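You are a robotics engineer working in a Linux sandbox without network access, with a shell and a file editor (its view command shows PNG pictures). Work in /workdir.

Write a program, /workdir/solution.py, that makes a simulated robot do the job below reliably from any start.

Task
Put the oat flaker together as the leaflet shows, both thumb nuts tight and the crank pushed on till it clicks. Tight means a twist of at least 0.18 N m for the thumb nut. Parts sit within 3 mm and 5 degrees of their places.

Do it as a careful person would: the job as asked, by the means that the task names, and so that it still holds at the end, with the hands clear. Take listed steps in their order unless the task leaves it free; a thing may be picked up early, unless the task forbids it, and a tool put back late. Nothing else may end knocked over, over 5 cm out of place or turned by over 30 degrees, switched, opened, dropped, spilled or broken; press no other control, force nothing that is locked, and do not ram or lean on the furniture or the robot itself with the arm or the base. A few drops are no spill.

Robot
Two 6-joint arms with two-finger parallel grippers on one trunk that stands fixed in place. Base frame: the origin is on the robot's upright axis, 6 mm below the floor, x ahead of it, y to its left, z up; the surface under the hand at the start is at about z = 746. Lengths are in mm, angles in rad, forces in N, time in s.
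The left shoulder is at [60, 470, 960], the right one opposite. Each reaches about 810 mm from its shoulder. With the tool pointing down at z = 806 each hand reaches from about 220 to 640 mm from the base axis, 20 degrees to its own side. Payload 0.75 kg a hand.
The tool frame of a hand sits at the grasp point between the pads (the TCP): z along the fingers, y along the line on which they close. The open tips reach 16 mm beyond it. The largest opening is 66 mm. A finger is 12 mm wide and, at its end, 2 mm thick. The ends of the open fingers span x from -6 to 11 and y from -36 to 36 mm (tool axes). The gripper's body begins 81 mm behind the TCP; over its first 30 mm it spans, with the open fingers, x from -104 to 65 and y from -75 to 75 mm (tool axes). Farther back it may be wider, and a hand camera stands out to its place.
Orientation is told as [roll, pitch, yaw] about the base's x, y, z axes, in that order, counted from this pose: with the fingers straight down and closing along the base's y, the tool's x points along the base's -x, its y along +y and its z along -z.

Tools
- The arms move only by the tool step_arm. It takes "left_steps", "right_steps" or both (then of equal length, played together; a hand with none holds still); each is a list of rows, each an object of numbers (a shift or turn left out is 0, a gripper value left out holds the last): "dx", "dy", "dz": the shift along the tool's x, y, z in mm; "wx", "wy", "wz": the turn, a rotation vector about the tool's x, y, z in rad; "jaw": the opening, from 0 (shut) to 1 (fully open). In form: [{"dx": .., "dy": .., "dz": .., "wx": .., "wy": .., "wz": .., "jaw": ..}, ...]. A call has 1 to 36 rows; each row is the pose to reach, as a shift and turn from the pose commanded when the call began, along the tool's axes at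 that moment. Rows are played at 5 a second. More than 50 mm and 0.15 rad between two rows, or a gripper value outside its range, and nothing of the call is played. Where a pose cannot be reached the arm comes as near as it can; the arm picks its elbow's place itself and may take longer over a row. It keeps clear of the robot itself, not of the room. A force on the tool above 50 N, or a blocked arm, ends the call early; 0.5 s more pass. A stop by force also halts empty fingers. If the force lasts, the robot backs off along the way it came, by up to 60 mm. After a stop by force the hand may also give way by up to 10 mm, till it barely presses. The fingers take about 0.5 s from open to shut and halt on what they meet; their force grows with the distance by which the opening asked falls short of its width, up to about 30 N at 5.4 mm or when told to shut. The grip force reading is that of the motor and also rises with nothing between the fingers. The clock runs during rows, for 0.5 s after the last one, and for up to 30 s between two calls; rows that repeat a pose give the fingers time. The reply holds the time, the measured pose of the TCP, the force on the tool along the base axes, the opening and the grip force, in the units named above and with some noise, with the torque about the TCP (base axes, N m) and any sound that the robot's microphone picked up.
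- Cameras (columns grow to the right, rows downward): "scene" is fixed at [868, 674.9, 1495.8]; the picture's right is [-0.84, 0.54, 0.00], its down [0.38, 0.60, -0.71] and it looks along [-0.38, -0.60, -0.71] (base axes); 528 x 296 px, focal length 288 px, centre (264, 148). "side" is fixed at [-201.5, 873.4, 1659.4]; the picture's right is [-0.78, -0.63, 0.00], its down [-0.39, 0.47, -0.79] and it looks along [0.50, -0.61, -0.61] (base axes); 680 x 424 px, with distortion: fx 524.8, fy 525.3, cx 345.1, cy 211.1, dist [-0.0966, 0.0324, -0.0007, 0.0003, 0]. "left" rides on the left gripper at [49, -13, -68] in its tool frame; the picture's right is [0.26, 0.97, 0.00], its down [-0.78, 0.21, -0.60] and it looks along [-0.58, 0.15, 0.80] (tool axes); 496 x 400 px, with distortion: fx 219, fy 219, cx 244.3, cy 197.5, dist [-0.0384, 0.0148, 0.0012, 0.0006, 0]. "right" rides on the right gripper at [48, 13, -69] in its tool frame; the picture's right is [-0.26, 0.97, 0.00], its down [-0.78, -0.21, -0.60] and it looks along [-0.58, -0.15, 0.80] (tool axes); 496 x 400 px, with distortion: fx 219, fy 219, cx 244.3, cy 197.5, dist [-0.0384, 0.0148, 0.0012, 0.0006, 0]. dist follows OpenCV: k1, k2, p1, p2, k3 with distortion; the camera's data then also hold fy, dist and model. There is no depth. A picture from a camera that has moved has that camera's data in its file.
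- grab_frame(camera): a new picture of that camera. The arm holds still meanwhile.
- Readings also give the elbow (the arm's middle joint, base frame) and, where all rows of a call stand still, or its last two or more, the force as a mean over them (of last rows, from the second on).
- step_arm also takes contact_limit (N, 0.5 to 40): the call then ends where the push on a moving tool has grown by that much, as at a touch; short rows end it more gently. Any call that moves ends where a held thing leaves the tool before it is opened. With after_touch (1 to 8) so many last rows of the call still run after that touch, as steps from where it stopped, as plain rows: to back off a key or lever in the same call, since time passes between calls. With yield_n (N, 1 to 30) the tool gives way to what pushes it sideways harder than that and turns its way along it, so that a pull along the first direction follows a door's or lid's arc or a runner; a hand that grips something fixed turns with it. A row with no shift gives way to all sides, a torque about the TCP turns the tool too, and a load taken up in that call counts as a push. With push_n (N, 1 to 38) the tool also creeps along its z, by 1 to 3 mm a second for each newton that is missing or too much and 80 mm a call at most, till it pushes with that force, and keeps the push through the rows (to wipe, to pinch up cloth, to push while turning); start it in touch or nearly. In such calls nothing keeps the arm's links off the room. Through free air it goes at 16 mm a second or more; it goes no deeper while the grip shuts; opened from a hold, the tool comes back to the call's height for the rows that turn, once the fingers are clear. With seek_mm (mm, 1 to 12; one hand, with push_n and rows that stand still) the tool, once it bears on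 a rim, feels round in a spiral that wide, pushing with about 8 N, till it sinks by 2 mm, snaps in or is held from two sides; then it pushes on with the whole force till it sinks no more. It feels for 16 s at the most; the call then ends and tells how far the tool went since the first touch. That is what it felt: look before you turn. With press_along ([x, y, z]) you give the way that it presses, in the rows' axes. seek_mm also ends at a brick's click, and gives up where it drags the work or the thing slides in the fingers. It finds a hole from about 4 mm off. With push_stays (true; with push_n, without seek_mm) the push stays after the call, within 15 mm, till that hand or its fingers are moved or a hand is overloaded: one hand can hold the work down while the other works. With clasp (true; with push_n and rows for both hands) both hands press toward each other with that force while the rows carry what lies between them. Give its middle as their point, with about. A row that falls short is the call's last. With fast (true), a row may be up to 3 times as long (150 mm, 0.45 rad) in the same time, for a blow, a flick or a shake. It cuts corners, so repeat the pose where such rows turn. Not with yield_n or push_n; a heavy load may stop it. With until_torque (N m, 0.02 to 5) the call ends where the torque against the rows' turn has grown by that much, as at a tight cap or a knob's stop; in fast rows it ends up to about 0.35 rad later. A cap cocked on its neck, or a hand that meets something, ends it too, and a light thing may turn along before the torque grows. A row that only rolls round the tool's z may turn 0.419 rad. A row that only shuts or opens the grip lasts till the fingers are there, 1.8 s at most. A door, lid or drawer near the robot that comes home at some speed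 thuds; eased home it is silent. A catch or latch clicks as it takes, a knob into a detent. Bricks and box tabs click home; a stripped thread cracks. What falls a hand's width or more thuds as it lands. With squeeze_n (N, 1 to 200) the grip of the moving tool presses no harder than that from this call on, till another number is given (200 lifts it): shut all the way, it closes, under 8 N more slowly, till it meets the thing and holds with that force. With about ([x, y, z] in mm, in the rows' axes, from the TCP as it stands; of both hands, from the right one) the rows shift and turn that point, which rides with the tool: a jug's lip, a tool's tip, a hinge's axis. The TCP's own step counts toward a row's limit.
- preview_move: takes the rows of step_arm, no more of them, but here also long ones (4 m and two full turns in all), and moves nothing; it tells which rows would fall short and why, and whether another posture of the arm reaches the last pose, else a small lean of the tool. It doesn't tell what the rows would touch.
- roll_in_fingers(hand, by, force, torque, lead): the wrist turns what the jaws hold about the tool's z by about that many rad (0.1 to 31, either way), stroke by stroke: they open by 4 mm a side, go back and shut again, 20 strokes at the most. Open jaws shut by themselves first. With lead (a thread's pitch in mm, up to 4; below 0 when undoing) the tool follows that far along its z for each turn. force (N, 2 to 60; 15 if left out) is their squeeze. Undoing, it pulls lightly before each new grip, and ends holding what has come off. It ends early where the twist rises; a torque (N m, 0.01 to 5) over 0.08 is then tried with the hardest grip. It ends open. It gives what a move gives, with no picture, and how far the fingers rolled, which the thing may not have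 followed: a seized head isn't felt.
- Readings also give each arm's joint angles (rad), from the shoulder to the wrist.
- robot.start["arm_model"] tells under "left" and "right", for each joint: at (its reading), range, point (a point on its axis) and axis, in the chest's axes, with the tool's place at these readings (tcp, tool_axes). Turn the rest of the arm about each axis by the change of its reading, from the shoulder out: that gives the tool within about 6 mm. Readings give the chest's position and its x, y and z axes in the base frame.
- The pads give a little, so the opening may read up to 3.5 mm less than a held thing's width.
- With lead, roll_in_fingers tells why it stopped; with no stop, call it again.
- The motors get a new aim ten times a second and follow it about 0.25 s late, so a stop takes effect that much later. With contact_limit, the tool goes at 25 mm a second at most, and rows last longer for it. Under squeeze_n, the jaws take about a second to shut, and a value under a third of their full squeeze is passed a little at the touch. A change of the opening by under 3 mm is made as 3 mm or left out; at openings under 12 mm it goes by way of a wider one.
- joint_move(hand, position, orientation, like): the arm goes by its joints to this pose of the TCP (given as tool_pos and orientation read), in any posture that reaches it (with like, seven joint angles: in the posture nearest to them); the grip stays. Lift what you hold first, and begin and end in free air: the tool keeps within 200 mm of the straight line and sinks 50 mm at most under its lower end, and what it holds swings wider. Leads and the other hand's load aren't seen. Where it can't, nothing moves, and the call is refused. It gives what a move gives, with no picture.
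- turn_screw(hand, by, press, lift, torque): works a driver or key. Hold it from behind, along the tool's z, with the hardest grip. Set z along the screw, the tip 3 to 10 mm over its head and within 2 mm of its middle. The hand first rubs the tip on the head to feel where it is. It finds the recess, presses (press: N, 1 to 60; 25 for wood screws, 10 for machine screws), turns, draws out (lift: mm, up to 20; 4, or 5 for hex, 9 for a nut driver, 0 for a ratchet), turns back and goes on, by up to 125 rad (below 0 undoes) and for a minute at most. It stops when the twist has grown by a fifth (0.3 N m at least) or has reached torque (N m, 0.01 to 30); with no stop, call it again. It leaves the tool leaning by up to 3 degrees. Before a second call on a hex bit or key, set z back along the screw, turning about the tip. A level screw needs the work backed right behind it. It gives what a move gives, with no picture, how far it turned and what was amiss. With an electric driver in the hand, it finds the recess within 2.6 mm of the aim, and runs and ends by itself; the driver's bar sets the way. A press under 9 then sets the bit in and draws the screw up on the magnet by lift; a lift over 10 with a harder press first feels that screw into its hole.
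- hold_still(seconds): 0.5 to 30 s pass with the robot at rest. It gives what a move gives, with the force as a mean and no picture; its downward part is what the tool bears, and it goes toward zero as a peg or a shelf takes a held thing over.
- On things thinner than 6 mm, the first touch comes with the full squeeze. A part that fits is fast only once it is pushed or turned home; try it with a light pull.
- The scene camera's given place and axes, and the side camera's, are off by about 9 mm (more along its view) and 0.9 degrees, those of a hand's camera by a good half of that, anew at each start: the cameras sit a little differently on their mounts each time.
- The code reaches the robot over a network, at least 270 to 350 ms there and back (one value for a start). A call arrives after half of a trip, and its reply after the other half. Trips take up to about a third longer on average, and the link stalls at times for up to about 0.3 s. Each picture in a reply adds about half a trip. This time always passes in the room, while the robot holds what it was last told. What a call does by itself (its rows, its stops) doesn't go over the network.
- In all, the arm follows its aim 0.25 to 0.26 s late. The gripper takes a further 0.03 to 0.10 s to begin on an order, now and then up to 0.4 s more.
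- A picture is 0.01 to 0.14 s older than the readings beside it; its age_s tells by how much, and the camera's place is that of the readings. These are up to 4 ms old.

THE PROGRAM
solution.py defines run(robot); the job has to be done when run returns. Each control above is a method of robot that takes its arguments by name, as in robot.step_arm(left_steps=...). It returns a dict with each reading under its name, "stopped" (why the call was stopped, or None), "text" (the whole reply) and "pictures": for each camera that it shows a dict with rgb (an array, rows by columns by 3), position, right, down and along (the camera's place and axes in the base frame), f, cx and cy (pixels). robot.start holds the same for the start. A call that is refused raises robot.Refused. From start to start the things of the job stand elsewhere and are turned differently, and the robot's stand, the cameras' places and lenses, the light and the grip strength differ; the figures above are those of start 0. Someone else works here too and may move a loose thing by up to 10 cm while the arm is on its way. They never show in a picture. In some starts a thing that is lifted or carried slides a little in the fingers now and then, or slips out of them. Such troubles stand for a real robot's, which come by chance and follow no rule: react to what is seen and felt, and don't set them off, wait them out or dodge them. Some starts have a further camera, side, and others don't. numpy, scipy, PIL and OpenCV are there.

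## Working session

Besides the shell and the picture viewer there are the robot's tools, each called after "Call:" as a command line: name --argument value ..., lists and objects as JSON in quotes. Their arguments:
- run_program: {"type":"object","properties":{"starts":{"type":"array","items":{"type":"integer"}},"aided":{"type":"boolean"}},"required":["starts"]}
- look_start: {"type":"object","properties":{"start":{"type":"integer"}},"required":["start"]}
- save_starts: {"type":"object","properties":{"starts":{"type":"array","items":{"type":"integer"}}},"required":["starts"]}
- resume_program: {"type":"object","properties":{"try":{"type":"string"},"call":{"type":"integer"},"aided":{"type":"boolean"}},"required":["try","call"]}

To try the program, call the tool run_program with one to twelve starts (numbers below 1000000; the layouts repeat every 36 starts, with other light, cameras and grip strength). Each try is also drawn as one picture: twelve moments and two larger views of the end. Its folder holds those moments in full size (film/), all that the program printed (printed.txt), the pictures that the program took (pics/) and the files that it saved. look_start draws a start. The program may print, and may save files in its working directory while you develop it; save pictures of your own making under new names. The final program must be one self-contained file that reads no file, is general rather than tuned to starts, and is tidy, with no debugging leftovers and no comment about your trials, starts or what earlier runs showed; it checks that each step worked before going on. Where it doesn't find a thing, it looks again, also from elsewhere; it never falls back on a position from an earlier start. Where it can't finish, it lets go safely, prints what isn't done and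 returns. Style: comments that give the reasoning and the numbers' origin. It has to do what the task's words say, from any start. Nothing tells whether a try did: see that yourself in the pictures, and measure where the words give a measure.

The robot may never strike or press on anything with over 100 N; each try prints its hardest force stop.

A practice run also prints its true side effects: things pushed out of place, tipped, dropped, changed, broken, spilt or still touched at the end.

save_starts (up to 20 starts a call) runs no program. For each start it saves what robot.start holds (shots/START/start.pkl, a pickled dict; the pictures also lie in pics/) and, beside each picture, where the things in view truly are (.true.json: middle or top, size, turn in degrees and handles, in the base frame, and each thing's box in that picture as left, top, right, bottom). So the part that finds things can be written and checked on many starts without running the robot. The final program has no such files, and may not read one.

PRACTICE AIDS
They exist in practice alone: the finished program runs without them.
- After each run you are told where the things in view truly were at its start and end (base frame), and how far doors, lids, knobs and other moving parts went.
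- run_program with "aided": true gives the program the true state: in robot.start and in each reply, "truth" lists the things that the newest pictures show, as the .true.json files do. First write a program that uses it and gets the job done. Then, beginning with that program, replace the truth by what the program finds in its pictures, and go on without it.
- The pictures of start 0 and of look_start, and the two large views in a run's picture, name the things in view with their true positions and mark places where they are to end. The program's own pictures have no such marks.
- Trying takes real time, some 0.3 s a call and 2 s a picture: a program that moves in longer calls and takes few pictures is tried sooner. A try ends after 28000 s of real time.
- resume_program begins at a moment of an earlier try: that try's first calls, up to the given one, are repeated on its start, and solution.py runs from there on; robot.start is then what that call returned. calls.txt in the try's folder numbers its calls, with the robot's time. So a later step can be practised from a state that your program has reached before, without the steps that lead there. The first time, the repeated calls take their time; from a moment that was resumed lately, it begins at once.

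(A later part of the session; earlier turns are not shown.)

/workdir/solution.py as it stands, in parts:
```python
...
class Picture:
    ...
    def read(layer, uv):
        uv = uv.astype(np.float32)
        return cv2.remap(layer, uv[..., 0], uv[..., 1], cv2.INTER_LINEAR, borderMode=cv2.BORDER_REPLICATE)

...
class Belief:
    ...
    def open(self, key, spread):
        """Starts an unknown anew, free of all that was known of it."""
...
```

Call:
run_program --starts '[1025,1026,1027,1028,1029,1030,1031,1032,1033,1034,1035,1036]'

```text
start 1025: the program ran to its end; ended at 1783 s after 685 calls; force stops 0; side effects: none; picture: runs/053_start1025/film.png
truly, at the start (base frame, mm): flaker side middle [487.0, 455.0, 796.0], turned -80.0 degrees; bearing block middle [282.0, 160.0, 743.0], turned -84.0 degrees; bearing clamp middle [422.0, 290.0, 746.0], turned 93.0 degrees; flaker side middle [497.0, 396.0, 796.0], turned -80.0 degrees; bearing block middle [540.0, 320.0, 748.0], turned -126.0 degrees; bearing clamp middle [486.0, 250.0, 746.0], turned -74.0 degrees; flake cup middle [348.0, 413.0, 764.0], turned 105.0 degrees; top plate middle [310.0, 273.0, 745.0], turned -80.0 degrees; flaker brush middle [383.0, 358.0, 796.0], turned -80.0 degrees; short roller middle [376.0, -265.0, 760.0], turned -165.0 degrees; long roller middle [452.0, -257.0, 760.0], turned -165.0 degrees; hopper middle [538.0, -208.0, 781.0], turned 87.0 degrees; hopper lid middle [593.0, -342.0, 757.0], turned -158.0 degrees; thumb nut middle [231.0, 346.0, 744.0], turned -62.0 degrees; thumb nut middle [435.0, 501.0, 745.0], turned 172.0 degrees; crank middle [441.0, -392.0, 749.0], turned 15.0 degrees
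truly, at the end (base frame, mm): flaker side middle [492.0, -11.0, 808.0], turned -80.0 degrees; bearing block middle [492.0, -11.0, 846.0], turned -80.0 degrees; bearing clamp middle [492.0, -11.0, 863.0], turned -80.0 degrees; flaker side middle [473.0, 98.0, 808.0], turned 100.0 degrees; bearing block middle [472.0, 99.0, 846.0], turned -79.0 degrees; bearing clamp middle [473.0, 98.0, 864.0], turned 101.0 degrees; flake cup middle [483.0, 43.0, 777.0], turned -173.0 degrees; top plate middle [483.0, 43.0, 878.0], turned 100.0 degrees; flaker brush middle [418.0, 117.0, 815.0], turned 21.0 degrees; short roller middle [500.0, 47.0, 850.0], turned 10.0 degrees; long roller middle [468.0, 28.0, 850.0], turned -170.0 degrees; hopper middle [483.0, 44.0, 914.0], turned 56.0 degrees; hopper lid middle [483.0, 44.0, 968.0], turned -41.0 degrees; thumb nut middle [473.0, 98.0, 894.0], turned 80.0 degrees; thumb nut middle [492.0, -11.0, 894.0], turned -8.0 degrees; crank middle [485.0, -64.0, 814.0], turned 11.0 degrees
Setback with the right side: the side has left the fingers
The oat flaker is together

start 1026: the program ran to its end; ended at 2182 s after 809 calls; force stops 0; side effects: none; picture: runs/053_start1026/film.png
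truly, at the start (base frame, mm): flaker side middle [570.0, 389.0, 810.0], turned -90.0 degrees; bearing block middle [580.0, 259.0, 763.0], turned -90.0 degrees; bearing clamp middle [470.0, 260.0, 761.0], turned -90.0 degrees; flaker side middle [570.0, 329.0, 810.0], turned -90.0 degrees; bearing block middle [571.0, 202.0, 763.0], turned -67.0 degrees; bearing clamp middle [439.0, 209.0, 761.0], turned -59.0 degrees; flake cup middle [453.0, 380.0, 779.0], turned -90.0 degrees; top plate middle [363.0, 240.0, 760.0], turned -90.0 degrees; flaker brush middle [450.0, 312.0, 811.0], turned -90.0 degrees; short roller middle [330.0, -306.0, 775.0], turned -178.0 degrees; long roller middle [405.0, -315.0, 775.0], turned -178.0 degrees; hopper middle [518.0, -238.0, 796.0], turned 67.0 degrees; hopper lid middle [508.0, -384.0, 772.0], turned -116.0 degrees; thumb nut middle [294.0, 219.0, 757.0], turned 136.0 degrees; thumb nut middle [342.0, 417.0, 763.0], turned 100.0 degrees; crank middle [364.0, -445.0, 764.0], turned 2.0 degrees
truly, at the end (base frame, mm): flaker side middle [493.0, -72.0, 823.0], turned -90.0 degrees; bearing block middle [494.0, 40.0, 861.0], turned 90.0 degrees; bearing clamp middle [492.0, -71.0, 879.0], turned -90.0 degrees; flaker side middle [494.0, 40.0, 823.0], turned -91.0 degrees; bearing block middle [493.0, -72.0, 861.0], turned -90.0 degrees; bearing clamp middle [494.0, 41.0, 879.0], turned -90.0 degrees; flake cup middle [494.0, -17.0, 792.0], turned -30.0 degrees; top plate middle [493.0, -15.0, 894.0], turned 90.0 degrees; flaker brush middle [442.0, 69.0, 830.0], turned 103.0 degrees; short roller middle [511.0, -16.0, 865.0], turned 0.0 degrees; long roller middle [475.0, -26.0, 865.0], turned 180.0 degrees; hopper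 middle [493.0, -15.0, 929.0], turned 125.0 degrees; hopper lid middle [493.0, -15.0, 984.0], turned 139.0 degrees; thumb nut middle [494.0, 40.0, 910.0], turned -19.0 degrees; thumb nut middle [493.0, -72.0, 910.0], turned 22.0 degrees; crank middle [478.0, -121.0, 830.0], turned 0.0 degrees
Setback with the left block: things are not where they were
The oat flaker is together

start 1027: the program ran to its end; ended at 2229 s after 833 calls; force stops 0; side effects: none; picture: runs/053_start1027/film.png
truly, at the start (base frame, mm): flaker side middle [466.0, 393.0, 796.0], turned -75.0 degrees; bearing block middle [572.0, 327.0, 745.0], turned -174.0 degrees; bearing clamp middle [404.0, 246.0, 748.0], turned -75.0 degrees; flaker side middle [481.0, 336.0, 796.0], turned -75.0 degrees; bearing block middle [532.0, 244.0, 750.0], turned 58.0 degrees; bearing clamp middle [416.0, 196.0, 748.0], turned 86.0 degrees; flake cup middle [359.0, 354.0, 765.0], turned -75.0 degrees; top plate middle [308.0, 201.0, 747.0], turned -75.0 degrees; flaker brush middle [372.0, 290.0, 796.0], turned -75.0 degrees; short roller middle [425.0, -324.0, 761.0], turned -166.0 degrees; long roller middle [499.0, -318.0, 761.0], turned -166.0 degrees; hopper middle [617.0, -252.0, 782.0], turned -76.0 degrees; hopper lid middle [631.0, -406.0, 759.0], turned -33.0 degrees; thumb nut middle [238.0, 195.0, 747.0], turned -7.0 degrees; thumb nut middle [219.0, 259.0, 744.0], turned -73.0 degrees; crank middle [486.0, -449.0, 751.0], turned 14.0 degrees
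truly, at the end (base frame, mm): flaker side middle [483.0, 37.0, 809.0], turned 105.0 degrees; bearing block middle [510.0, -69.0, 845.0], turned -75.0 degrees; bearing clamp middle [483.0, 37.0, 863.0], turned 104.0 degrees; flaker side middle [510.0, -69.0, 809.0], turned -76.0 degrees; bearing block middle [483.0, 37.0, 845.0], turned 105.0 degrees; bearing clamp middle [510.0, -69.0, 863.0], turned 105.0 degrees; flake cup middle [496.0, -16.0, 778.0], turned -22.0 degrees; top plate middle [497.0, -17.0, 877.0], turned 105.0 degrees; flaker brush middle [427.0, 50.0, 815.0], turned 109.0 degrees; short roller middle [513.0, -10.0, 849.0], turned 14.0 degrees; long roller middle [483.0, -35.0, 849.0], turned -166.0 degrees; hopper middle [497.0, -17.0, 912.0], turned -49.0 degrees; hopper lid middle [497.0, -17.0, 965.0], turned 69.0 degrees; thumb nut middle [510.0, -69.0, 893.0], turned 16.0 degrees; thumb nut middle [483.0, 36.0, 893.0], turned -44.0 degrees; crank middle [507.0, -124.0, 814.0], turned 15.0 degrees
Setback with the right block: things are not where they were
The oat flaker is together

start 1028: the program ran to its end; ended at 2124 s after 774 calls; force stops 0; side effects: none; picture: runs/053_start1028/film.png
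truly, at the start (base frame, mm): flaker side middle [459.0, 475.0, 798.0], turned -77.0 degrees; bearing block middle [407.0, 527.0, 747.0], turned -89.0 degrees; bearing clamp middle [393.0, 329.0, 749.0], turned -77.0 degrees; flaker side middle [472.0, 418.0, 798.0], turned -77.0 degrees; bearing block middle [497.0, 366.0, 751.0], turned -108.0 degrees; bearing clamp middle [391.0, 267.0, 749.0], turned -91.0 degrees; flake cup middle [332.0, 450.0, 767.0], turned 11.0 degrees; top plate middle [296.0, 286.0, 749.0], turned -77.0 degrees; flaker brush middle [362.0, 374.0, 798.0], turned -77.0 degrees; short roller middle [383.0, -225.0, 763.0], turned -169.0 degrees; long roller middle [457.0, -223.0, 763.0], turned -169.0 degrees; hopper middle [542.0, -152.0, 784.0], turned 160.0 degrees; hopper lid middle [583.0, -301.0, 760.0], turned -31.0 degrees; thumb nut middle [201.0, 477.0, 746.0], turned 89.0 degrees; thumb nut middle [393.0, 203.0, 746.0], turned 160.0 degrees; crank middle [438.0, -354.0, 752.0], turned 11.0 degrees
truly, at the end (base frame, mm): flaker side middle [490.0, 12.0, 810.0], turned -78.0 degrees; bearing block middle [467.0, 119.0, 847.0], turned 102.0 degrees; bearing clamp middle [490.0, 13.0, 865.0], turned 102.0 degrees; flaker side middle [467.0, 119.0, 810.0], turned 102.0 degrees; bearing block middle [490.0, 12.0, 847.0], turned -78.0 degrees; bearing clamp middle [467.0, 119.0, 865.0], turned -77.0 degrees; flake cup middle [479.0, 65.0, 780.0], turned 110.0 degrees; top plate middle [478.0, 66.0, 879.0], turned 102.0 degrees; flaker brush middle [411.0, 135.0, 817.0], turned 118.0 degrees; short roller middle [495.0, 70.0, 851.0], turned 12.0 degrees; long roller middle [464.0, 50.0, 851.0], turned -168.0 degrees; hopper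 middle [479.0, 66.0, 914.0], turned 102.0 degrees; hopper lid middle [479.0, 66.0, 968.0], turned 75.0 degrees; thumb nut middle [490.0, 12.0, 895.0], turned 14.0 degrees; thumb nut middle [467.0, 119.0, 895.0], turned 20.0 degrees; crank middle [484.0, -40.0, 816.0], turned 13.0 degrees
The oat flaker is together

start 1029: the program ran to its end; ended at 2415 s after 915 calls; force stops 0; side effects: none; picture: runs/053_start1029/film.png
truly, at the start (base frame, mm): flaker side middle [584.0, 383.0, 792.0], turned -87.0 degrees; bearing block middle [587.0, 270.0, 747.0], turned 83.0 degrees; bearing clamp middle [496.0, 258.0, 746.0], turned -87.0 degrees; flaker side middle [586.0, 328.0, 792.0], turned -87.0 degrees; bearing block middle [616.0, 186.0, 747.0], turned -68.0 degrees; bearing clamp middle [487.0, 350.0, 746.0], turned -108.0 degrees; flake cup middle [392.0, 390.0, 766.0], turned 39.0 degrees; top plate middle [397.0, 235.0, 745.0], turned -87.0 degrees; flaker brush middle [475.0, 306.0, 792.0], turned -87.0 degrees; short roller middle [460.0, -316.0, 759.0], turned -168.0 degrees; long roller middle [530.0, -313.0, 759.0], turned -168.0 degrees; hopper middle [624.0, -283.0, 778.0], turned 16.0 degrees; hopper lid middle [654.0, -404.0, 756.0], turned -60.0 degrees; thumb nut middle [503.0, 472.0, 742.0], turned -178.0 degrees; thumb nut middle [627.0, 474.0, 742.0], turned -11.0 degrees; crank middle [514.0, -438.0, 748.0], turned 12.0 degrees
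truly, at the end (base frame, mm): flaker side middle [554.0, 68.0, 804.0], turned -84.0 degrees; bearing block middle [565.0, -35.0, 839.0], turned -84.0 degrees; bearing clamp middle [554.0, 68.0, 855.0], turned -84.0 degrees; flaker side middle [565.0, -36.0, 804.0], turned -85.0 degrees; bearing block middle [554.0, 68.0, 839.0], turned -84.0 degrees; bearing clamp middle [565.0, -36.0, 855.0], turned 96.0 degrees; flake cup middle [560.0, 17.0, 775.0], turned 121.0 degrees; top plate middle [560.0, 17.0, 869.0], turned 96.0 degrees; flaker brush middle [504.0, 89.0, 810.0], turned 7.0 degrees; short roller middle [576.0, 18.0, 843.0], turned 6.0 degrees; long roller middle [545.0, 3.0, 843.0], turned -174.0 degrees; hopper middle [560.0, 17.0, 902.0], turned -24.0 degrees; hopper lid middle [560.0, 17.0, 953.0], turned 37.0 degrees; thumb nut middle [554.0, 68.0, 884.0], turned -75.0 degrees; thumb nut middle [565.0, -36.0, 884.0], turned 168.0 degrees; crank middle [554.0, -85.0, 809.0], turned 9.0 degrees
Setback with the cup: things are not where they were
Setback with the right side: the side has left the fingers
The oat flaker is together

start 1030: the program ran to its end; ended at 2371 s after 871 calls; force stops 0; side effects: none; picture: runs/053_start1030/film.png
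truly, at the start (base frame, mm): flaker side middle [614.0, 194.0, 799.0], turned -103.0 degrees; bearing block middle [593.0, 67.0, 752.0], turned -103.0 degrees; bearing clamp middle [488.0, 93.0, 750.0], turned -103.0 degrees; flaker side middle [600.0, 137.0, 799.0], turned -103.0 degrees; bearing block middle [578.0, 5.0, 752.0], turned -103.0 degrees; bearing clamp middle [473.0, 30.0, 750.0], turned -103.0 degrees; flake cup middle [504.0, 228.0, 768.0], turned -108.0 degrees; top plate middle [381.0, 98.0, 749.0], turned -103.0 degrees; flaker brush middle [481.0, 147.0, 799.0], turned -103.0 degrees; short roller middle [240.0, -407.0, 764.0], turned 164.0 degrees; long roller middle [308.0, -438.0, 764.0], turned 164.0 degrees; hopper middle [406.0, -422.0, 785.0], turned -5.0 degrees; hopper lid middle [413.0, -572.0, 761.0], turned -106.0 degrees; thumb nut middle [706.0, 234.0, 746.0], turned -120.0 degrees; thumb nut middle [328.0, 199.0, 746.0], turned 112.0 degrees; crank middle [231.0, -548.0, 753.0], turned -16.0 degrees
truly, at the end (base frame, mm): flaker side middle [460.0, -126.0, 812.0], turned -103.0 degrees; bearing block middle [460.0, -126.0, 849.0], turned -103.0 degrees; bearing clamp middle [434.0, -234.0, 866.0], turned 76.0 degrees; flaker side middle [434.0, -234.0, 812.0], turned -103.0 degrees; bearing block middle [434.0, -235.0, 849.0], turned 77.0 degrees; bearing clamp middle [460.0, -126.0, 866.0], turned -101.0 degrees; flake cup middle [447.0, -179.0, 781.0], turned -109.0 degrees; top plate middle [446.0, -181.0, 881.0], turned -103.0 degrees; flaker brush middle [416.0, -88.0, 818.0], turned -28.0 degrees; short roller middle [465.0, -181.0, 853.0], turned -13.0 degrees; long roller middle [427.0, -190.0, 853.0], turned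 167.0 degrees; hopper middle [446.0, -181.0, 916.0], turned -15.0 degrees; hopper lid middle [446.0, -181.0, 971.0], turned -58.0 degrees; thumb nut middle [434.0, -234.0, 897.0], turned 132.0 degrees; thumb nut middle [460.0, -127.0, 897.0], turned -171.0 degrees; crank middle [407.0, -282.0, 818.0], turned -13.0 degrees
The oat flaker is together

start 1031: the program ran to its end; ended at 2076 s after 794 calls; force stops 0; side effects: none; picture: runs/053_start1031/film.png
truly, at the start (base frame, mm): flaker side middle [513.0, 344.0, 790.0], turned -86.0 degrees; bearing block middle [405.0, 326.0, 746.0], turned -150.0 degrees; bearing clamp middle [367.0, 397.0, 739.0], turned 89.0 degrees; flaker side middle [517.0, 288.0, 790.0], turned -86.0 degrees; bearing block middle [545.0, 167.0, 746.0], turned -139.0 degrees; bearing clamp middle [444.0, 184.0, 744.0], turned 71.0 degrees; flake cup middle [309.0, 290.0, 761.0], turned -171.0 degrees; top plate middle [328.0, 190.0, 743.0], turned -86.0 degrees; flaker brush middle [405.0, 263.0, 791.0], turned -86.0 degrees; short roller middle [351.0, -337.0, 757.0], turned -177.0 degrees; long roller middle [422.0, -344.0, 757.0], turned -177.0 degrees; hopper middle [547.0, -302.0, 777.0], turned -87.0 degrees; hopper lid middle [530.0, -444.0, 754.0], turned -149.0 degrees; thumb nut middle [258.0, 77.0, 740.0], turned 135.0 degrees; thumb nut middle [372.0, 87.0, 740.0], turned -70.0 degrees; crank middle [388.0, -467.0, 747.0], turned 3.0 degrees
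truly, at the end (base frame, mm): flaker side middle [467.0, -5.0, 803.0], turned -85.0 degrees; bearing block middle [467.0, -5.0, 838.0], turned -85.0 degrees; bearing clamp middle [467.0, -5.0, 855.0], turned -85.0 degrees; flaker side middle [475.0, -110.0, 803.0], turned 95.0 degrees; bearing block middle [476.0, -109.0, 838.0], turned -85.0 degrees; bearing clamp middle [475.0, -110.0, 855.0], turned 94.0 degrees; flake cup middle [471.0, -56.0, 773.0], turned 106.0 degrees; top plate middle [471.0, -57.0, 869.0], turned 95.0 degrees; flaker brush middle [416.0, 18.0, 809.0], turned 8.0 degrees; short roller middle [488.0, -53.0, 842.0], turned -175.0 degrees; long roller middle [456.0, -70.0, 842.0], turned -175.0 degrees; hopper middle [472.0, -57.0, 902.0], turned -68.0 degrees; hopper lid middle [472.0, -57.0, 954.0], turned 36.0 degrees; thumb nut middle [475.0, -110.0, 884.0], turned -125.0 degrees; crank middle [467.0, -159.0, 809.0], turned 5.0 degrees; flaker roller tray middle [466.0, -373.0, 747.0], turned -87.0 degrees
The oat flaker is together

start 1032: the program ran to its end; ended at 2201 s after 851 calls; force stops 0; side effects: none; picture: runs/053_start1032/film.png
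truly, at the start (base frame, mm): flaker side middle [543.0, 251.0, 793.0], turned -93.0 degrees; bearing block middle [629.0, 263.0, 741.0], turned -173.0 degrees; bearing clamp middle [415.0, 128.0, 744.0], turned 51.0 degrees; flaker side middle [540.0, 192.0, 793.0], turned -93.0 degrees; bearing block middle [543.0, 57.0, 746.0], turned -93.0 degrees; bearing clamp middle [551.0, 118.0, 744.0], turned 73.0 degrees; flake cup middle [426.0, 247.0, 762.0], turned -93.0 degrees; top plate middle [329.0, 113.0, 743.0], turned -93.0 degrees; flaker brush middle [419.0, 180.0, 793.0], turned -93.0 degrees; short roller middle [273.0, -434.0, 757.0], turned 174.0 degrees; long roller middle [346.0, -453.0, 757.0], turned 174.0 degrees; hopper middle [483.0, -429.0, 778.0], turned -96.0 degrees; hopper lid middle [474.0, -566.0, 755.0], turned -96.0 degrees; thumb nut middle [271.0, 248.0, 740.0], turned -144.0 degrees; thumb nut middle [397.0, 318.0, 740.0], turned -17.0 degrees; crank middle [290.0, -575.0, 747.0], turned -6.0 degrees
truly, at the end (base frame, mm): flaker side middle [450.0, -93.0, 806.0], turned -93.0 degrees; bearing block middle [444.0, -205.0, 843.0], turned -93.0 degrees; bearing clamp middle [444.0, -205.0, 861.0], turned 87.0 degrees; flaker side middle [444.0, -205.0, 806.0], turned -93.0 degrees; bearing block middle [449.0, -94.0, 843.0], turned -93.0 degrees; bearing clamp middle [450.0, -94.0, 861.0], turned -94.0 degrees; flake cup middle [448.0, -148.0, 775.0], turned -158.0 degrees; top plate middle [447.0, -149.0, 876.0], turned -93.0 degrees; flaker brush middle [400.0, -63.0, 812.0], turned 5.0 degrees; short roller middle [464.0, -149.0, 847.0], turned 177.0 degrees; long roller middle [429.0, -161.0, 847.0], turned 177.0 degrees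; hopper middle [446.0, -150.0, 911.0], turned 92.0 degrees; hopper lid middle [446.0, -149.0, 966.0], turned -146.0 degrees; thumb nut middle [444.0, -204.0, 892.0], turned -63.0 degrees; thumb nut middle [450.0, -93.0, 892.0], turned 54.0 degrees; crank middle [429.0, -256.0, 812.0], turned -3.0 degrees
The oat flaker is together

start 1033: the program ran to its end; ended at 2358 s after 938 calls; force stops 0; side effects: none; picture: runs/053_start1033/film.png
truly, at the start (base frame, mm): flaker side middle [619.0, 305.0, 810.0], turned -89.0 degrees; bearing block middle [632.0, 178.0, 764.0], turned -89.0 degrees; bearing clamp middle [396.0, 278.0, 762.0], turned -30.0 degrees; flaker side middle [621.0, 247.0, 810.0], turned -89.0 degrees; bearing block middle [634.0, 115.0, 764.0], turned -89.0 degrees; bearing clamp middle [519.0, 118.0, 762.0], turned 86.0 degrees; flake cup middle [505.0, 292.0, 779.0], turned -89.0 degrees; top plate middle [421.0, 153.0, 761.0], turned -89.0 degrees; flaker brush middle [504.0, 226.0, 811.0], turned -89.0 degrees; short roller middle [402.0, -320.0, 775.0], turned -177.0 degrees; long roller middle [476.0, -327.0, 775.0], turned -177.0 degrees; hopper middle [605.0, -284.0, 796.0], turned -87.0 degrees; hopper lid middle [617.0, -418.0, 772.0], turned -87.0 degrees; thumb nut middle [350.0, 114.0, 758.0], turned 119.0 degrees; thumb nut middle [569.0, 354.0, 760.0], turned 168.0 degrees; crank middle [439.0, -455.0, 765.0], turned 3.0 degrees
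truly, at the end (base frame, mm): flaker side middle [543.0, -69.0, 823.0], turned 93.0 degrees; bearing block middle [543.0, -68.0, 859.0], turned -87.0 degrees; bearing clamp middle [542.0, -69.0, 877.0], turned -87.0 degrees; flaker side middle [548.0, -177.0, 823.0], turned 93.0 degrees; bearing block middle [548.0, -177.0, 859.0], turned 92.0 degrees; bearing clamp middle [548.0, -177.0, 877.0], turned -87.0 degrees; flake cup middle [546.0, -121.0, 792.0], turned 50.0 degrees; top plate middle [546.0, -122.0, 891.0], turned 93.0 degrees; flaker brush middle [491.0, -43.0, 829.0], turned -11.0 degrees; short roller middle [563.0, -122.0, 864.0], turned 3.0 degrees; long roller middle [529.0, -137.0, 864.0], turned -177.0 degrees; hopper middle [546.0, -122.0, 926.0], turned -69.0 degrees; hopper lid middle [546.0, -122.0, 980.0], turned 21.0 degrees; thumb nut middle [543.0, -68.0, 907.0], turned 112.0 degrees; thumb nut middle [548.0, -177.0, 907.0], turned 45.0 degrees; crank middle [535.0, -230.0, 829.0], turned 3.0 degrees
Setback with the crank: things are not where they were
The oat flaker is together

start 1034: the program ran to its end; ended at 1925 s after 759 calls; force stops 0; side effects: none; picture: runs/053_start1034/film.png
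truly, at the start (base frame, mm): flaker side middle [595.0, 317.0, 794.0], turned -93.0 degrees; bearing block middle [598.0, 187.0, 746.0], turned -93.0 degrees; bearing clamp middle [441.0, 66.0, 739.0], turned -98.0 degrees; flaker side middle [592.0, 257.0, 794.0], turned -93.0 degrees; bearing block middle [663.0, 372.0, 741.0], turned 39.0 degrees; bearing clamp middle [485.0, 128.0, 744.0], turned -93.0 degrees; flake cup middle [478.0, 313.0, 762.0], turned -93.0 degrees; top plate middle [381.0, 179.0, 743.0], turned -93.0 degrees; flaker brush middle [471.0, 246.0, 794.0], turned -93.0 degrees; short roller middle [345.0, -335.0, 758.0], turned 177.0 degrees; long roller middle [419.0, -351.0, 758.0], turned 177.0 degrees; hopper middle [524.0, -279.0, 779.0], turned 98.0 degrees; hopper lid middle [537.0, -466.0, 755.0], turned -167.0 degrees; thumb nut middle [317.0, 252.0, 740.0], turned 123.0 degrees; thumb nut middle [369.0, 291.0, 745.0], turned -93.0 degrees; crank middle [367.0, -476.0, 747.0], turned -3.0 degrees
truly, at the end (base frame, mm): flaker side middle [501.0, -26.0, 807.0], turned -93.0 degrees; bearing block middle [495.0, -138.0, 844.0], turned -93.0 degrees; bearing clamp middle [494.0, -139.0, 862.0], turned -93.0 degrees; flaker side middle [495.0, -138.0, 807.0], turned 86.0 degrees; bearing block middle [501.0, -26.0, 844.0], turned 86.0 degrees; bearing clamp middle [501.0, -26.0, 862.0], turned -97.0 degrees; flake cup middle [499.0, -82.0, 775.0], turned -39.0 degrees; top plate middle [498.0, -82.0, 877.0], turned -93.0 degrees; flaker brush middle [451.0, 4.0, 813.0], turned 118.0 degrees; short roller middle [516.0, -84.0, 848.0], turned -3.0 degrees; long roller middle [480.0, -96.0, 848.0], turned 177.0 degrees; hopper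 middle [498.0, -82.0, 912.0], turned 90.0 degrees; hopper lid middle [498.0, -82.0, 967.0], turned 100.0 degrees; thumb nut middle [494.0, -138.0, 893.0], turned 156.0 degrees; thumb nut middle [501.0, -27.0, 893.0], turned -155.0 degrees; crank middle [474.0, -190.0, 813.0], turned 176.0 degrees
The oat flaker is together

start 1035: the program ran to its end; ended at 2255 s after 841 calls; force stops 0; side effects: none; picture: runs/053_start1035/film.png
truly, at the start (base frame, mm): flaker side middle [584.0, 254.0, 797.0], turned -98.0 degrees; bearing block middle [372.0, 33.0, 745.0], turned 81.0 degrees; bearing clamp middle [468.0, 141.0, 748.0], turned -98.0 degrees; flaker side middle [575.0, 195.0, 797.0], turned -98.0 degrees; bearing block middle [540.0, 64.0, 750.0], turned 128.0 degrees; bearing clamp middle [459.0, 78.0, 748.0], turned -98.0 degrees; flake cup middle [409.0, 245.0, 766.0], turned 172.0 degrees; top plate middle [361.0, 137.0, 747.0], turned -98.0 degrees; flaker brush middle [456.0, 195.0, 797.0], turned -98.0 degrees; short roller middle [265.0, -375.0, 762.0], turned 176.0 degrees; long roller middle [338.0, -392.0, 762.0], turned 176.0 degrees; hopper middle [483.0, -322.0, 782.0], turned 78.0 degrees; hopper lid middle [467.0, -501.0, 759.0], turned -94.0 degrees; thumb nut middle [432.0, 330.0, 747.0], turned 69.0 degrees; thumb nut middle [300.0, 234.0, 744.0], turned -48.0 degrees; crank middle [284.0, -514.0, 751.0], turned -4.0 degrees
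truly, at the end (base frame, mm): flaker side middle [459.0, -79.0, 809.0], turned 82.0 degrees; bearing block middle [444.0, -189.0, 846.0], turned -98.0 degrees; bearing clamp middle [444.0, -189.0, 864.0], turned 81.0 degrees; flaker side middle [444.0, -189.0, 809.0], turned -98.0 degrees; bearing block middle [459.0, -80.0, 846.0], turned 83.0 degrees; bearing clamp middle [459.0, -80.0, 864.0], turned 83.0 degrees; flake cup middle [452.0, -135.0, 779.0], turned 58.0 degrees; top plate middle [451.0, -135.0, 879.0], turned -98.0 degrees; flaker brush middle [412.0, -45.0, 816.0], turned 119.0 degrees; short roller middle [468.0, -140.0, 851.0], turned -8.0 degrees; long roller middle [433.0, -145.0, 851.0], turned 172.0 degrees; hopper middle [451.0, -134.0, 914.0], turned -12.0 degrees; hopper lid middle [451.0, -134.0, 968.0], turned 152.0 degrees; thumb nut middle [459.0, -79.0, 894.0], turned 140.0 degrees; thumb nut middle [444.0, -189.0, 894.0], turned -127.0 degrees; crank middle [420.0, -238.0, 815.0], turned 167.0 degrees
The oat flaker is together

start 1036: the program ran to its end; ended at 2169 s after 807 calls; force stops 0; side effects: none; picture: runs/053_start1036/film.png
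truly, at the start (base frame, mm): flaker side middle [536.0, 407.0, 798.0], turned -87.0 degrees; bearing block middle [445.0, 153.0, 747.0], turned 94.0 degrees; bearing clamp middle [444.0, 276.0, 750.0], turned -87.0 degrees; flaker side middle [539.0, 349.0, 798.0], turned -87.0 degrees; bearing block middle [570.0, 245.0, 752.0], turned 37.0 degrees; bearing clamp middle [490.0, 204.0, 750.0], turned -92.0 degrees; flake cup middle [422.0, 392.0, 768.0], turned -87.0 degrees; top plate middle [341.0, 252.0, 749.0], turned -87.0 degrees; flaker brush middle [423.0, 326.0, 799.0], turned -87.0 degrees; short roller middle [340.0, -301.0, 764.0], turned -172.0 degrees; long roller middle [414.0, -302.0, 764.0], turned -172.0 degrees; hopper middle [538.0, -247.0, 784.0], turned -82.0 degrees; hopper lid middle [563.0, -379.0, 761.0], turned -82.0 degrees; thumb nut middle [622.0, 455.0, 746.0], turned -147.0 degrees; thumb nut middle [262.0, 314.0, 746.0], turned -86.0 degrees; crank middle [389.0, -431.0, 753.0], turned 8.0 degrees
truly, at the end (base frame, mm): flaker side middle [484.0, -54.0, 811.0], turned -87.0 degrees; bearing block middle [484.0, -54.0, 848.0], turned 92.0 degrees; bearing clamp middle [484.0, -54.0, 865.0], turned 92.0 degrees; flaker side middle [479.0, 56.0, 811.0], turned -87.0 degrees; bearing block middle [479.0, 55.0, 848.0], turned 93.0 degrees; bearing clamp middle [479.0, 55.0, 865.0], turned -87.0 degrees; flake cup middle [482.0, 2.0, 781.0], turned -24.0 degrees; top plate middle [481.0, 1.0, 880.0], turned 93.0 degrees; flaker brush middle [427.0, 81.0, 817.0], turned -8.0 degrees; short roller middle [499.0, 3.0, 852.0], turned 2.0 degrees; long roller middle [465.0, -10.0, 852.0], turned -178.0 degrees; hopper middle [482.0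, 1.0, 914.0], turned -52.0 degrees; hopper lid middle [482.0, 1.0, 968.0], turned -156.0 degrees; thumb nut middle [479.0, 56.0, 895.0], turned -65.0 degrees; thumb nut middle [484.0, -53.0, 895.0], turned -129.0 degrees; crank middle [470.0, -103.0, 817.0], turned 4.0 degrees
The oat flaker is together
```

```bash
cd /workdir && cmp solution.py dev/final_053.py && echo same && wc -l solution.py && python -c "import ast;ast.parse(open('solution.py').read());print('ok')" && grep -n -i -E "truth|open\(|pickle|DEV|LOG\b|start [0-9]" solution.py | head; ls runs | tail -14; ls runs/053_start1031 runs/053_start1031/film; cat runs/053_start1031/printed.txt; echo ----; cat runs/053_start1033/printed.txt
```

```text
same
2919 solution.py
ok
781:            self.open(("zero", hand), [.025, .025, .025, .04, .03, .04])
782:            self.open(("give", hand), [0, .001, .002, .004, .004, 0])
783:            self.open(("play", hand), [self.PLAY] * 6)
784:            self.open(("seat", hand), [4, 4, 4, .006, .006, .006])
785:        self.open("size", [.03])
788:    def open(self, key, spread):
801:        self.open(body, spread)
948:    logs = np.log(cv2.GaussianBlur(rgb.astype(np.float32), (0, 0), 1) + 8)
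1868:            self.belief.open(body, (3, 3, 2, .015, .015, .15))
2425:        self.belief.open(body, (1, .8, 1, .03, .03 + self.belief.doubt(body)[3:5].max(), .04))
052_start96
052_start97
053_start1025
053_start1026
053_start1027
053_start1028
053_start1029
053_start1030
053_start1031
053_start1032
053_start1033
053_start1034
053_start1035
053_start1036
runs/053_start1031:
calls.txt
film
film.png
pics
printed.txt
solution.py

runs/053_start1031/film:
00_0s.png
01_77s.png
02_126s.png
03_206s.png
04_320s.png
05_501s.png
06_698s.png
07_969s.png
08_1196s.png
09_1472s.png
10_1720s.png
11_2076s.png
The oat flaker is together
----
Setback with the crank: things are not where they were
The oat flaker is together
```

View /workdir/runs/053_start1031/film.png

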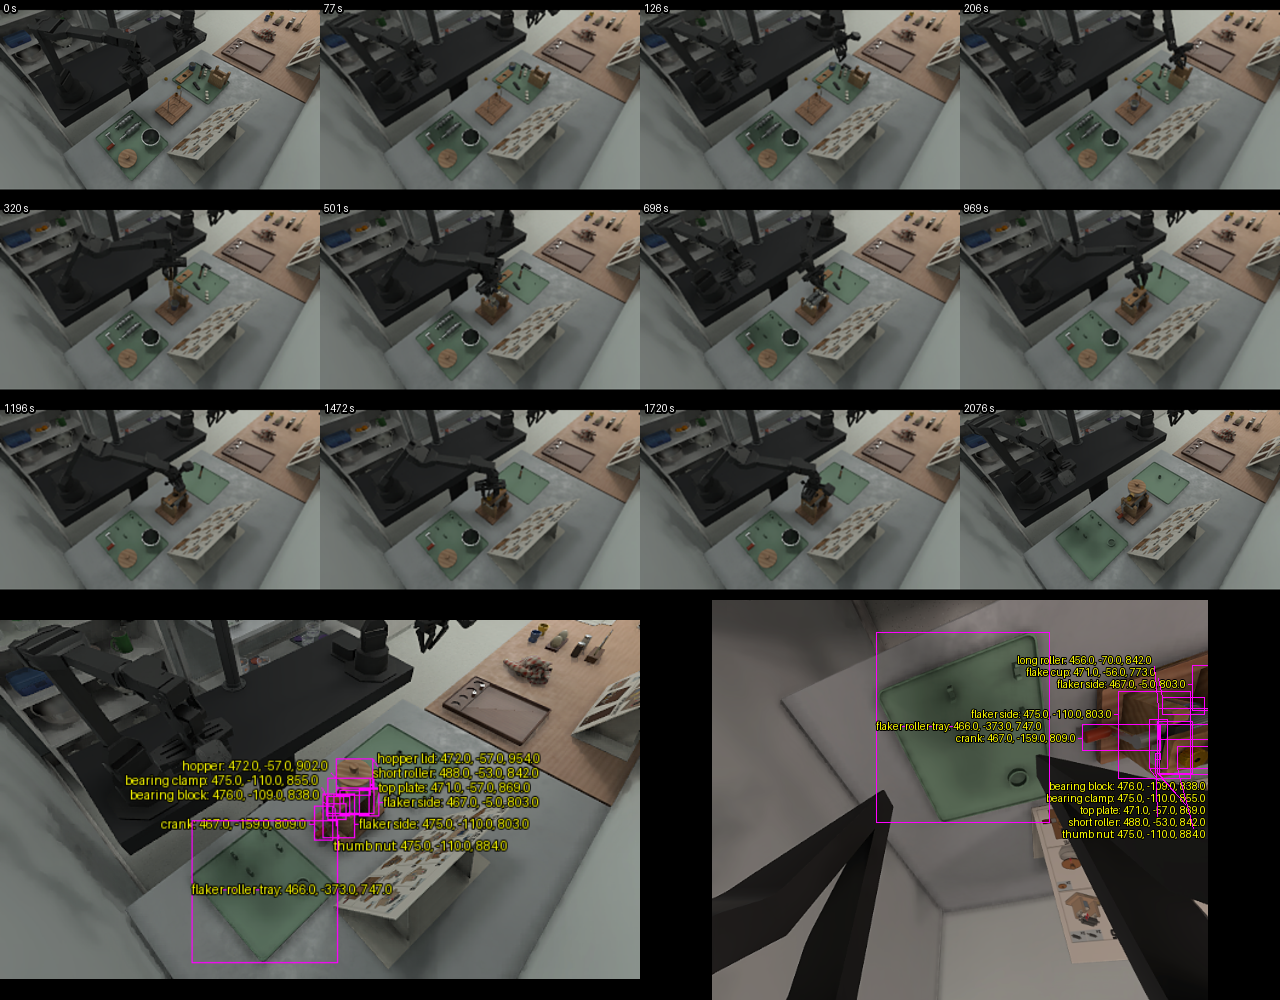

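View /workdir/runs/053_start1033/film.png

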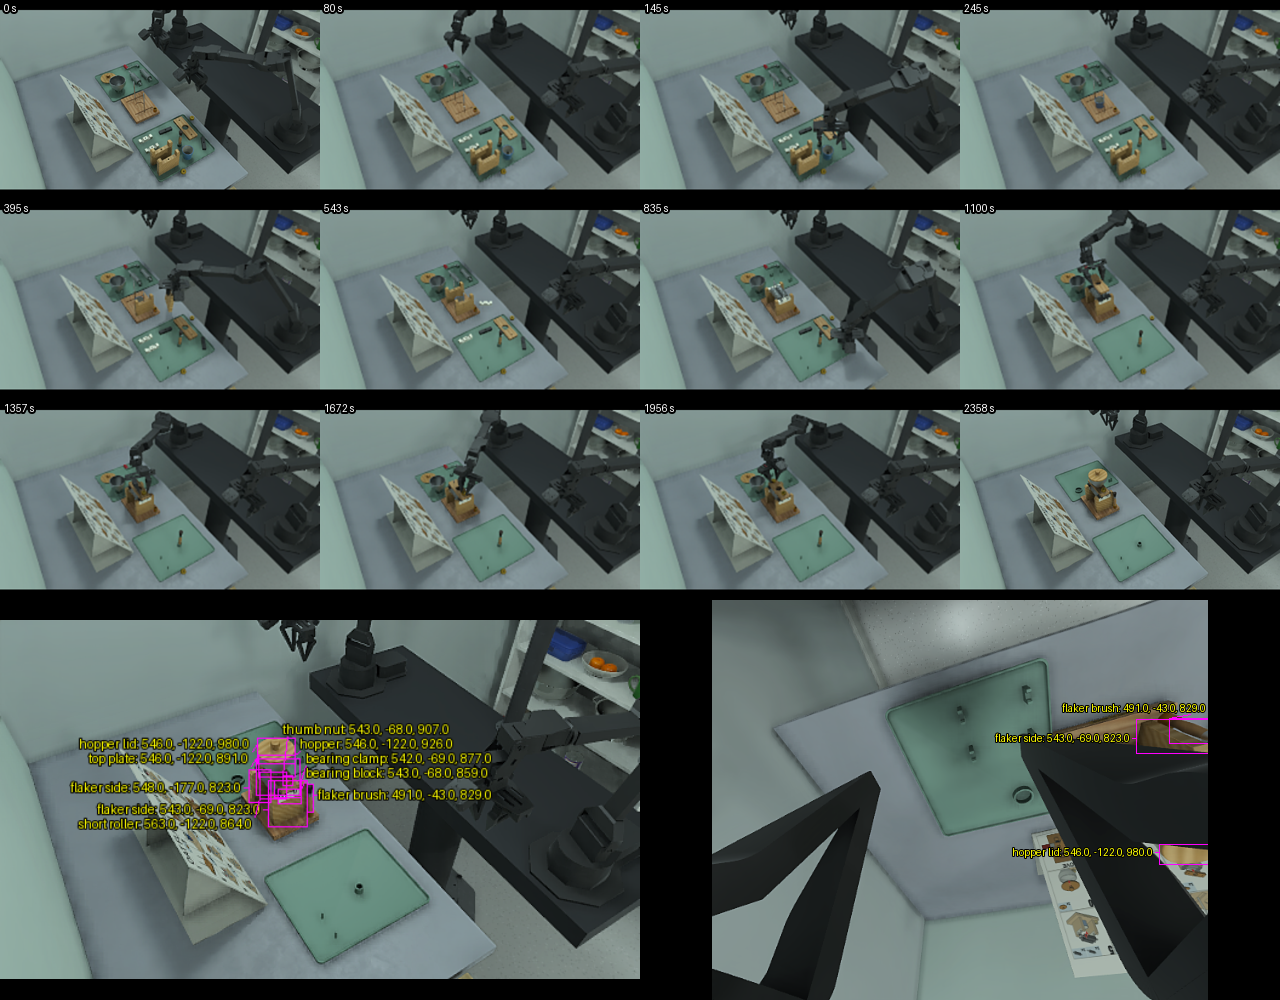

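```bash
cd /workdir && ls runs/053_start1031/pics | grep png | tail -30 && python - <<'E'
import glob,cv2,numpy as np,os
fs=sorted(glob.glob('runs/053_start1031/pics/*.png'),key=lambda f:int(os.path.basename(f).split('_')[0]))[-20:]
ims=[]
for f in fs:
    im=cv2.resize(cv2.imread(f),(372,300))
    cv2.putText(im,os.path.basename(f),(4,16),0,.5,(0,255,255),1)
    ims.append(im)
while len(ims)%5: ims.append(np.zeros_like(ims[0]))
cv2.imwrite('/tmp/last1031.png',np.vstack([np.hstack(ims[i:i+5]) for i in range(0,len(ims),5)]))
E
grep -n -i roll_in runs/053_start1031/calls.txt | cut -c1-260 | tail -20
```

```text
743_right.png
749_right.png
750_left.png
761_right.png
763_right.png
765_right.png
769_right.png
773_right.png
774_left.png
781_right.png
783_right.png
785_right.png
791_right.png
794_right.png
799_right.png
801_right.png
803_right.png
807_right.png
810_left.png
816_right.png
827_right.png
831_right.png
834_left.png
836_left.png
840_left.png
844_left.png
845_right.png
851_left.png
852_right.png
857_left.png
```

View /tmp/last1031.png

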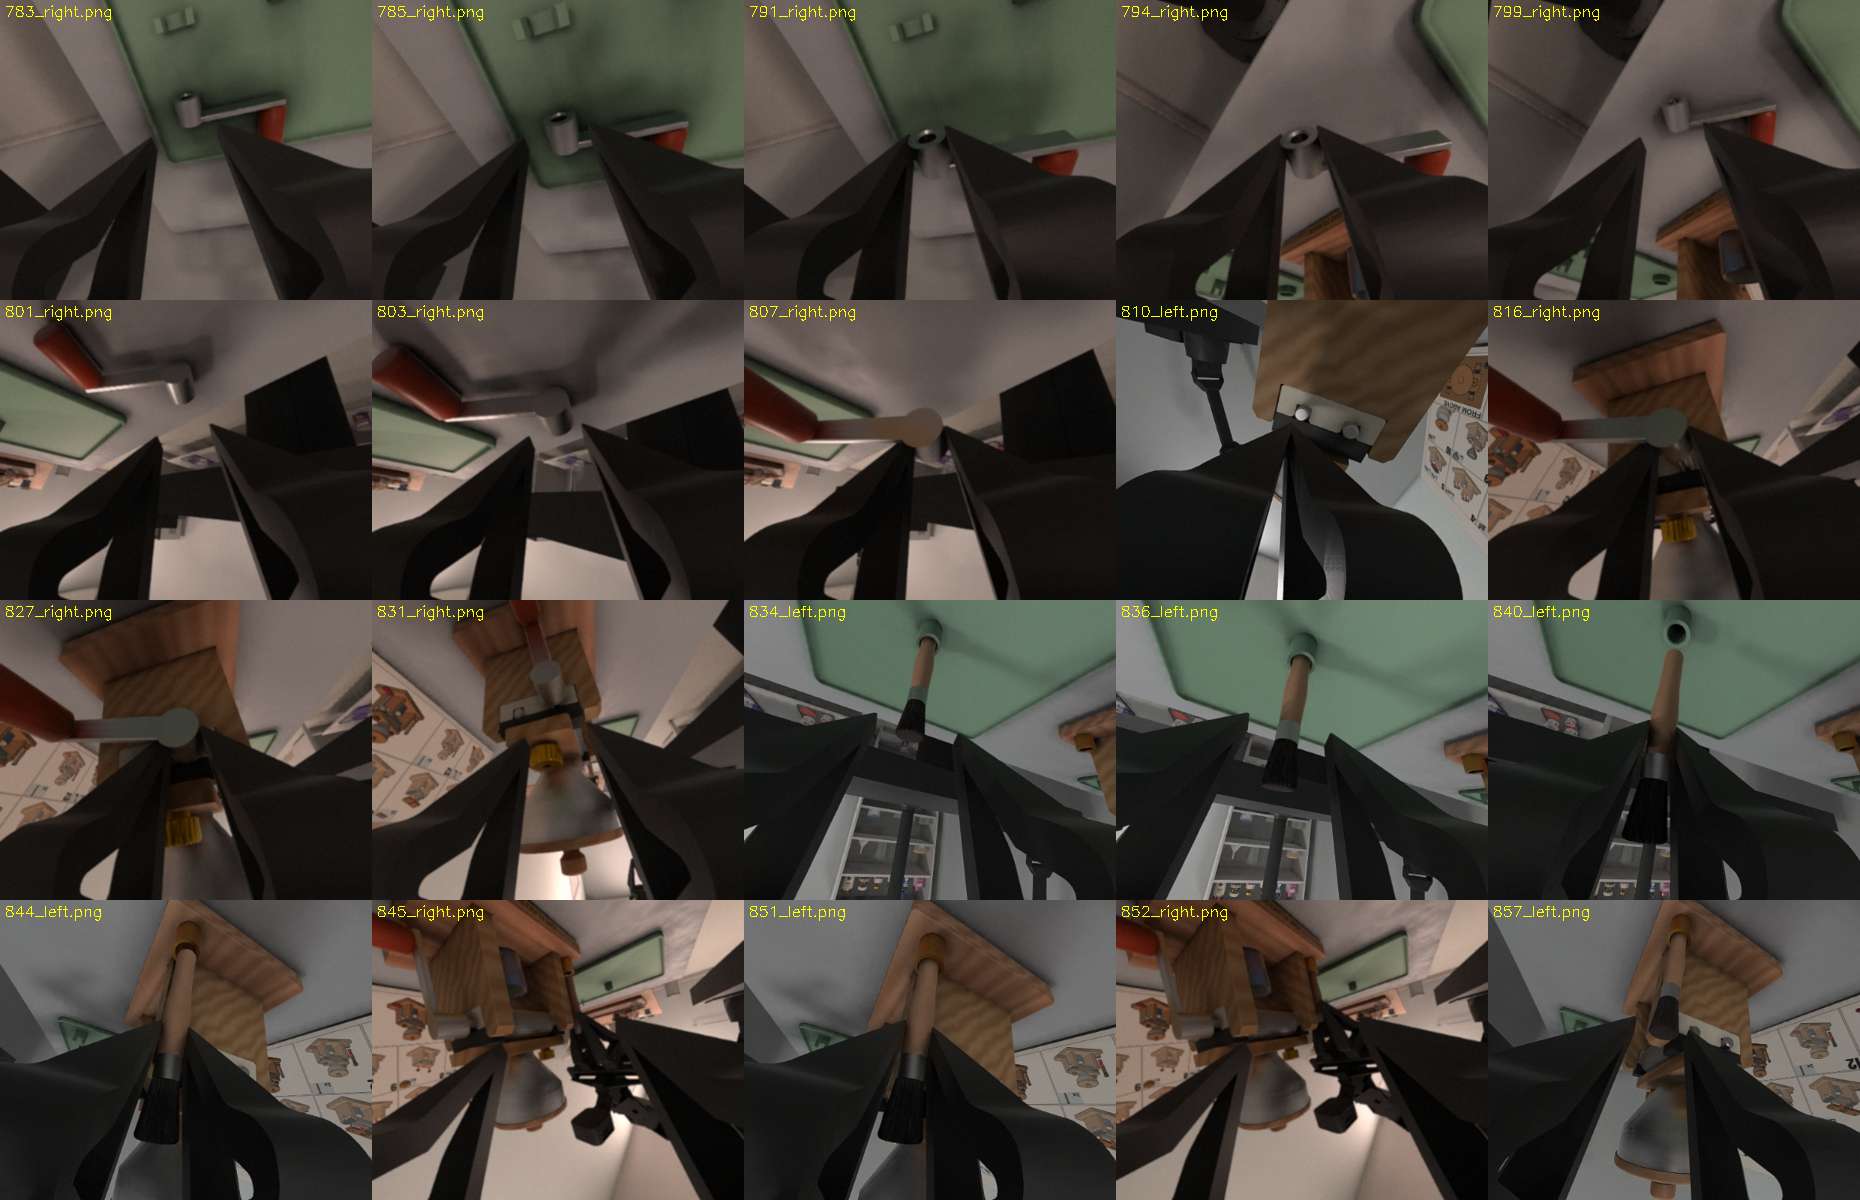

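```bash
cd /workdir && python - <<'E'
import cv2,numpy as np
d='runs/053_start1031/pics/'
a=cv2.imread(d+'852_right.png')[130:290,110:310]
ims=[cv2.resize(a,(744,600),interpolation=cv2.INTER_CUBIC)]+[cv2.resize(cv2.imread(d+f),(744,600),interpolation=cv2.INTER_CUBIC) for f in ('774_left.png',)]
cv2.imwrite('/tmp/nut1031.png',(255*(np.hstack(ims)/255.)**.6).astype(np.uint8))
E
for s in runs/053_start*; do echo "$s: $(tr '\n' '|' < $s/printed.txt)"; cmp $s/solution.py solution.py; done
```

```text
runs/053_start1025: Setback with the right side: the side has left the fingers|The oat flaker is together|
runs/053_start1026: Setback with the left block: things are not where they were|The oat flaker is together|
runs/053_start1027: Setback with the right block: things are not where they were|The oat flaker is together|
runs/053_start1028: The oat flaker is together|
runs/053_start1029: Setback with the cup: things are not where they were|Setback with the right side: the side has left the fingers|The oat flaker is together|
runs/053_start1030: The oat flaker is together|
runs/053_start1031: The oat flaker is together|
runs/053_start1032: The oat flaker is together|
runs/053_start1033: Setback with the crank: things are not where they were|The oat flaker is together|
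runs/053_start1034: The oat flaker is together|
runs/053_start1035: The oat flaker is together|
runs/053_start1036: The oat flaker is together|
```

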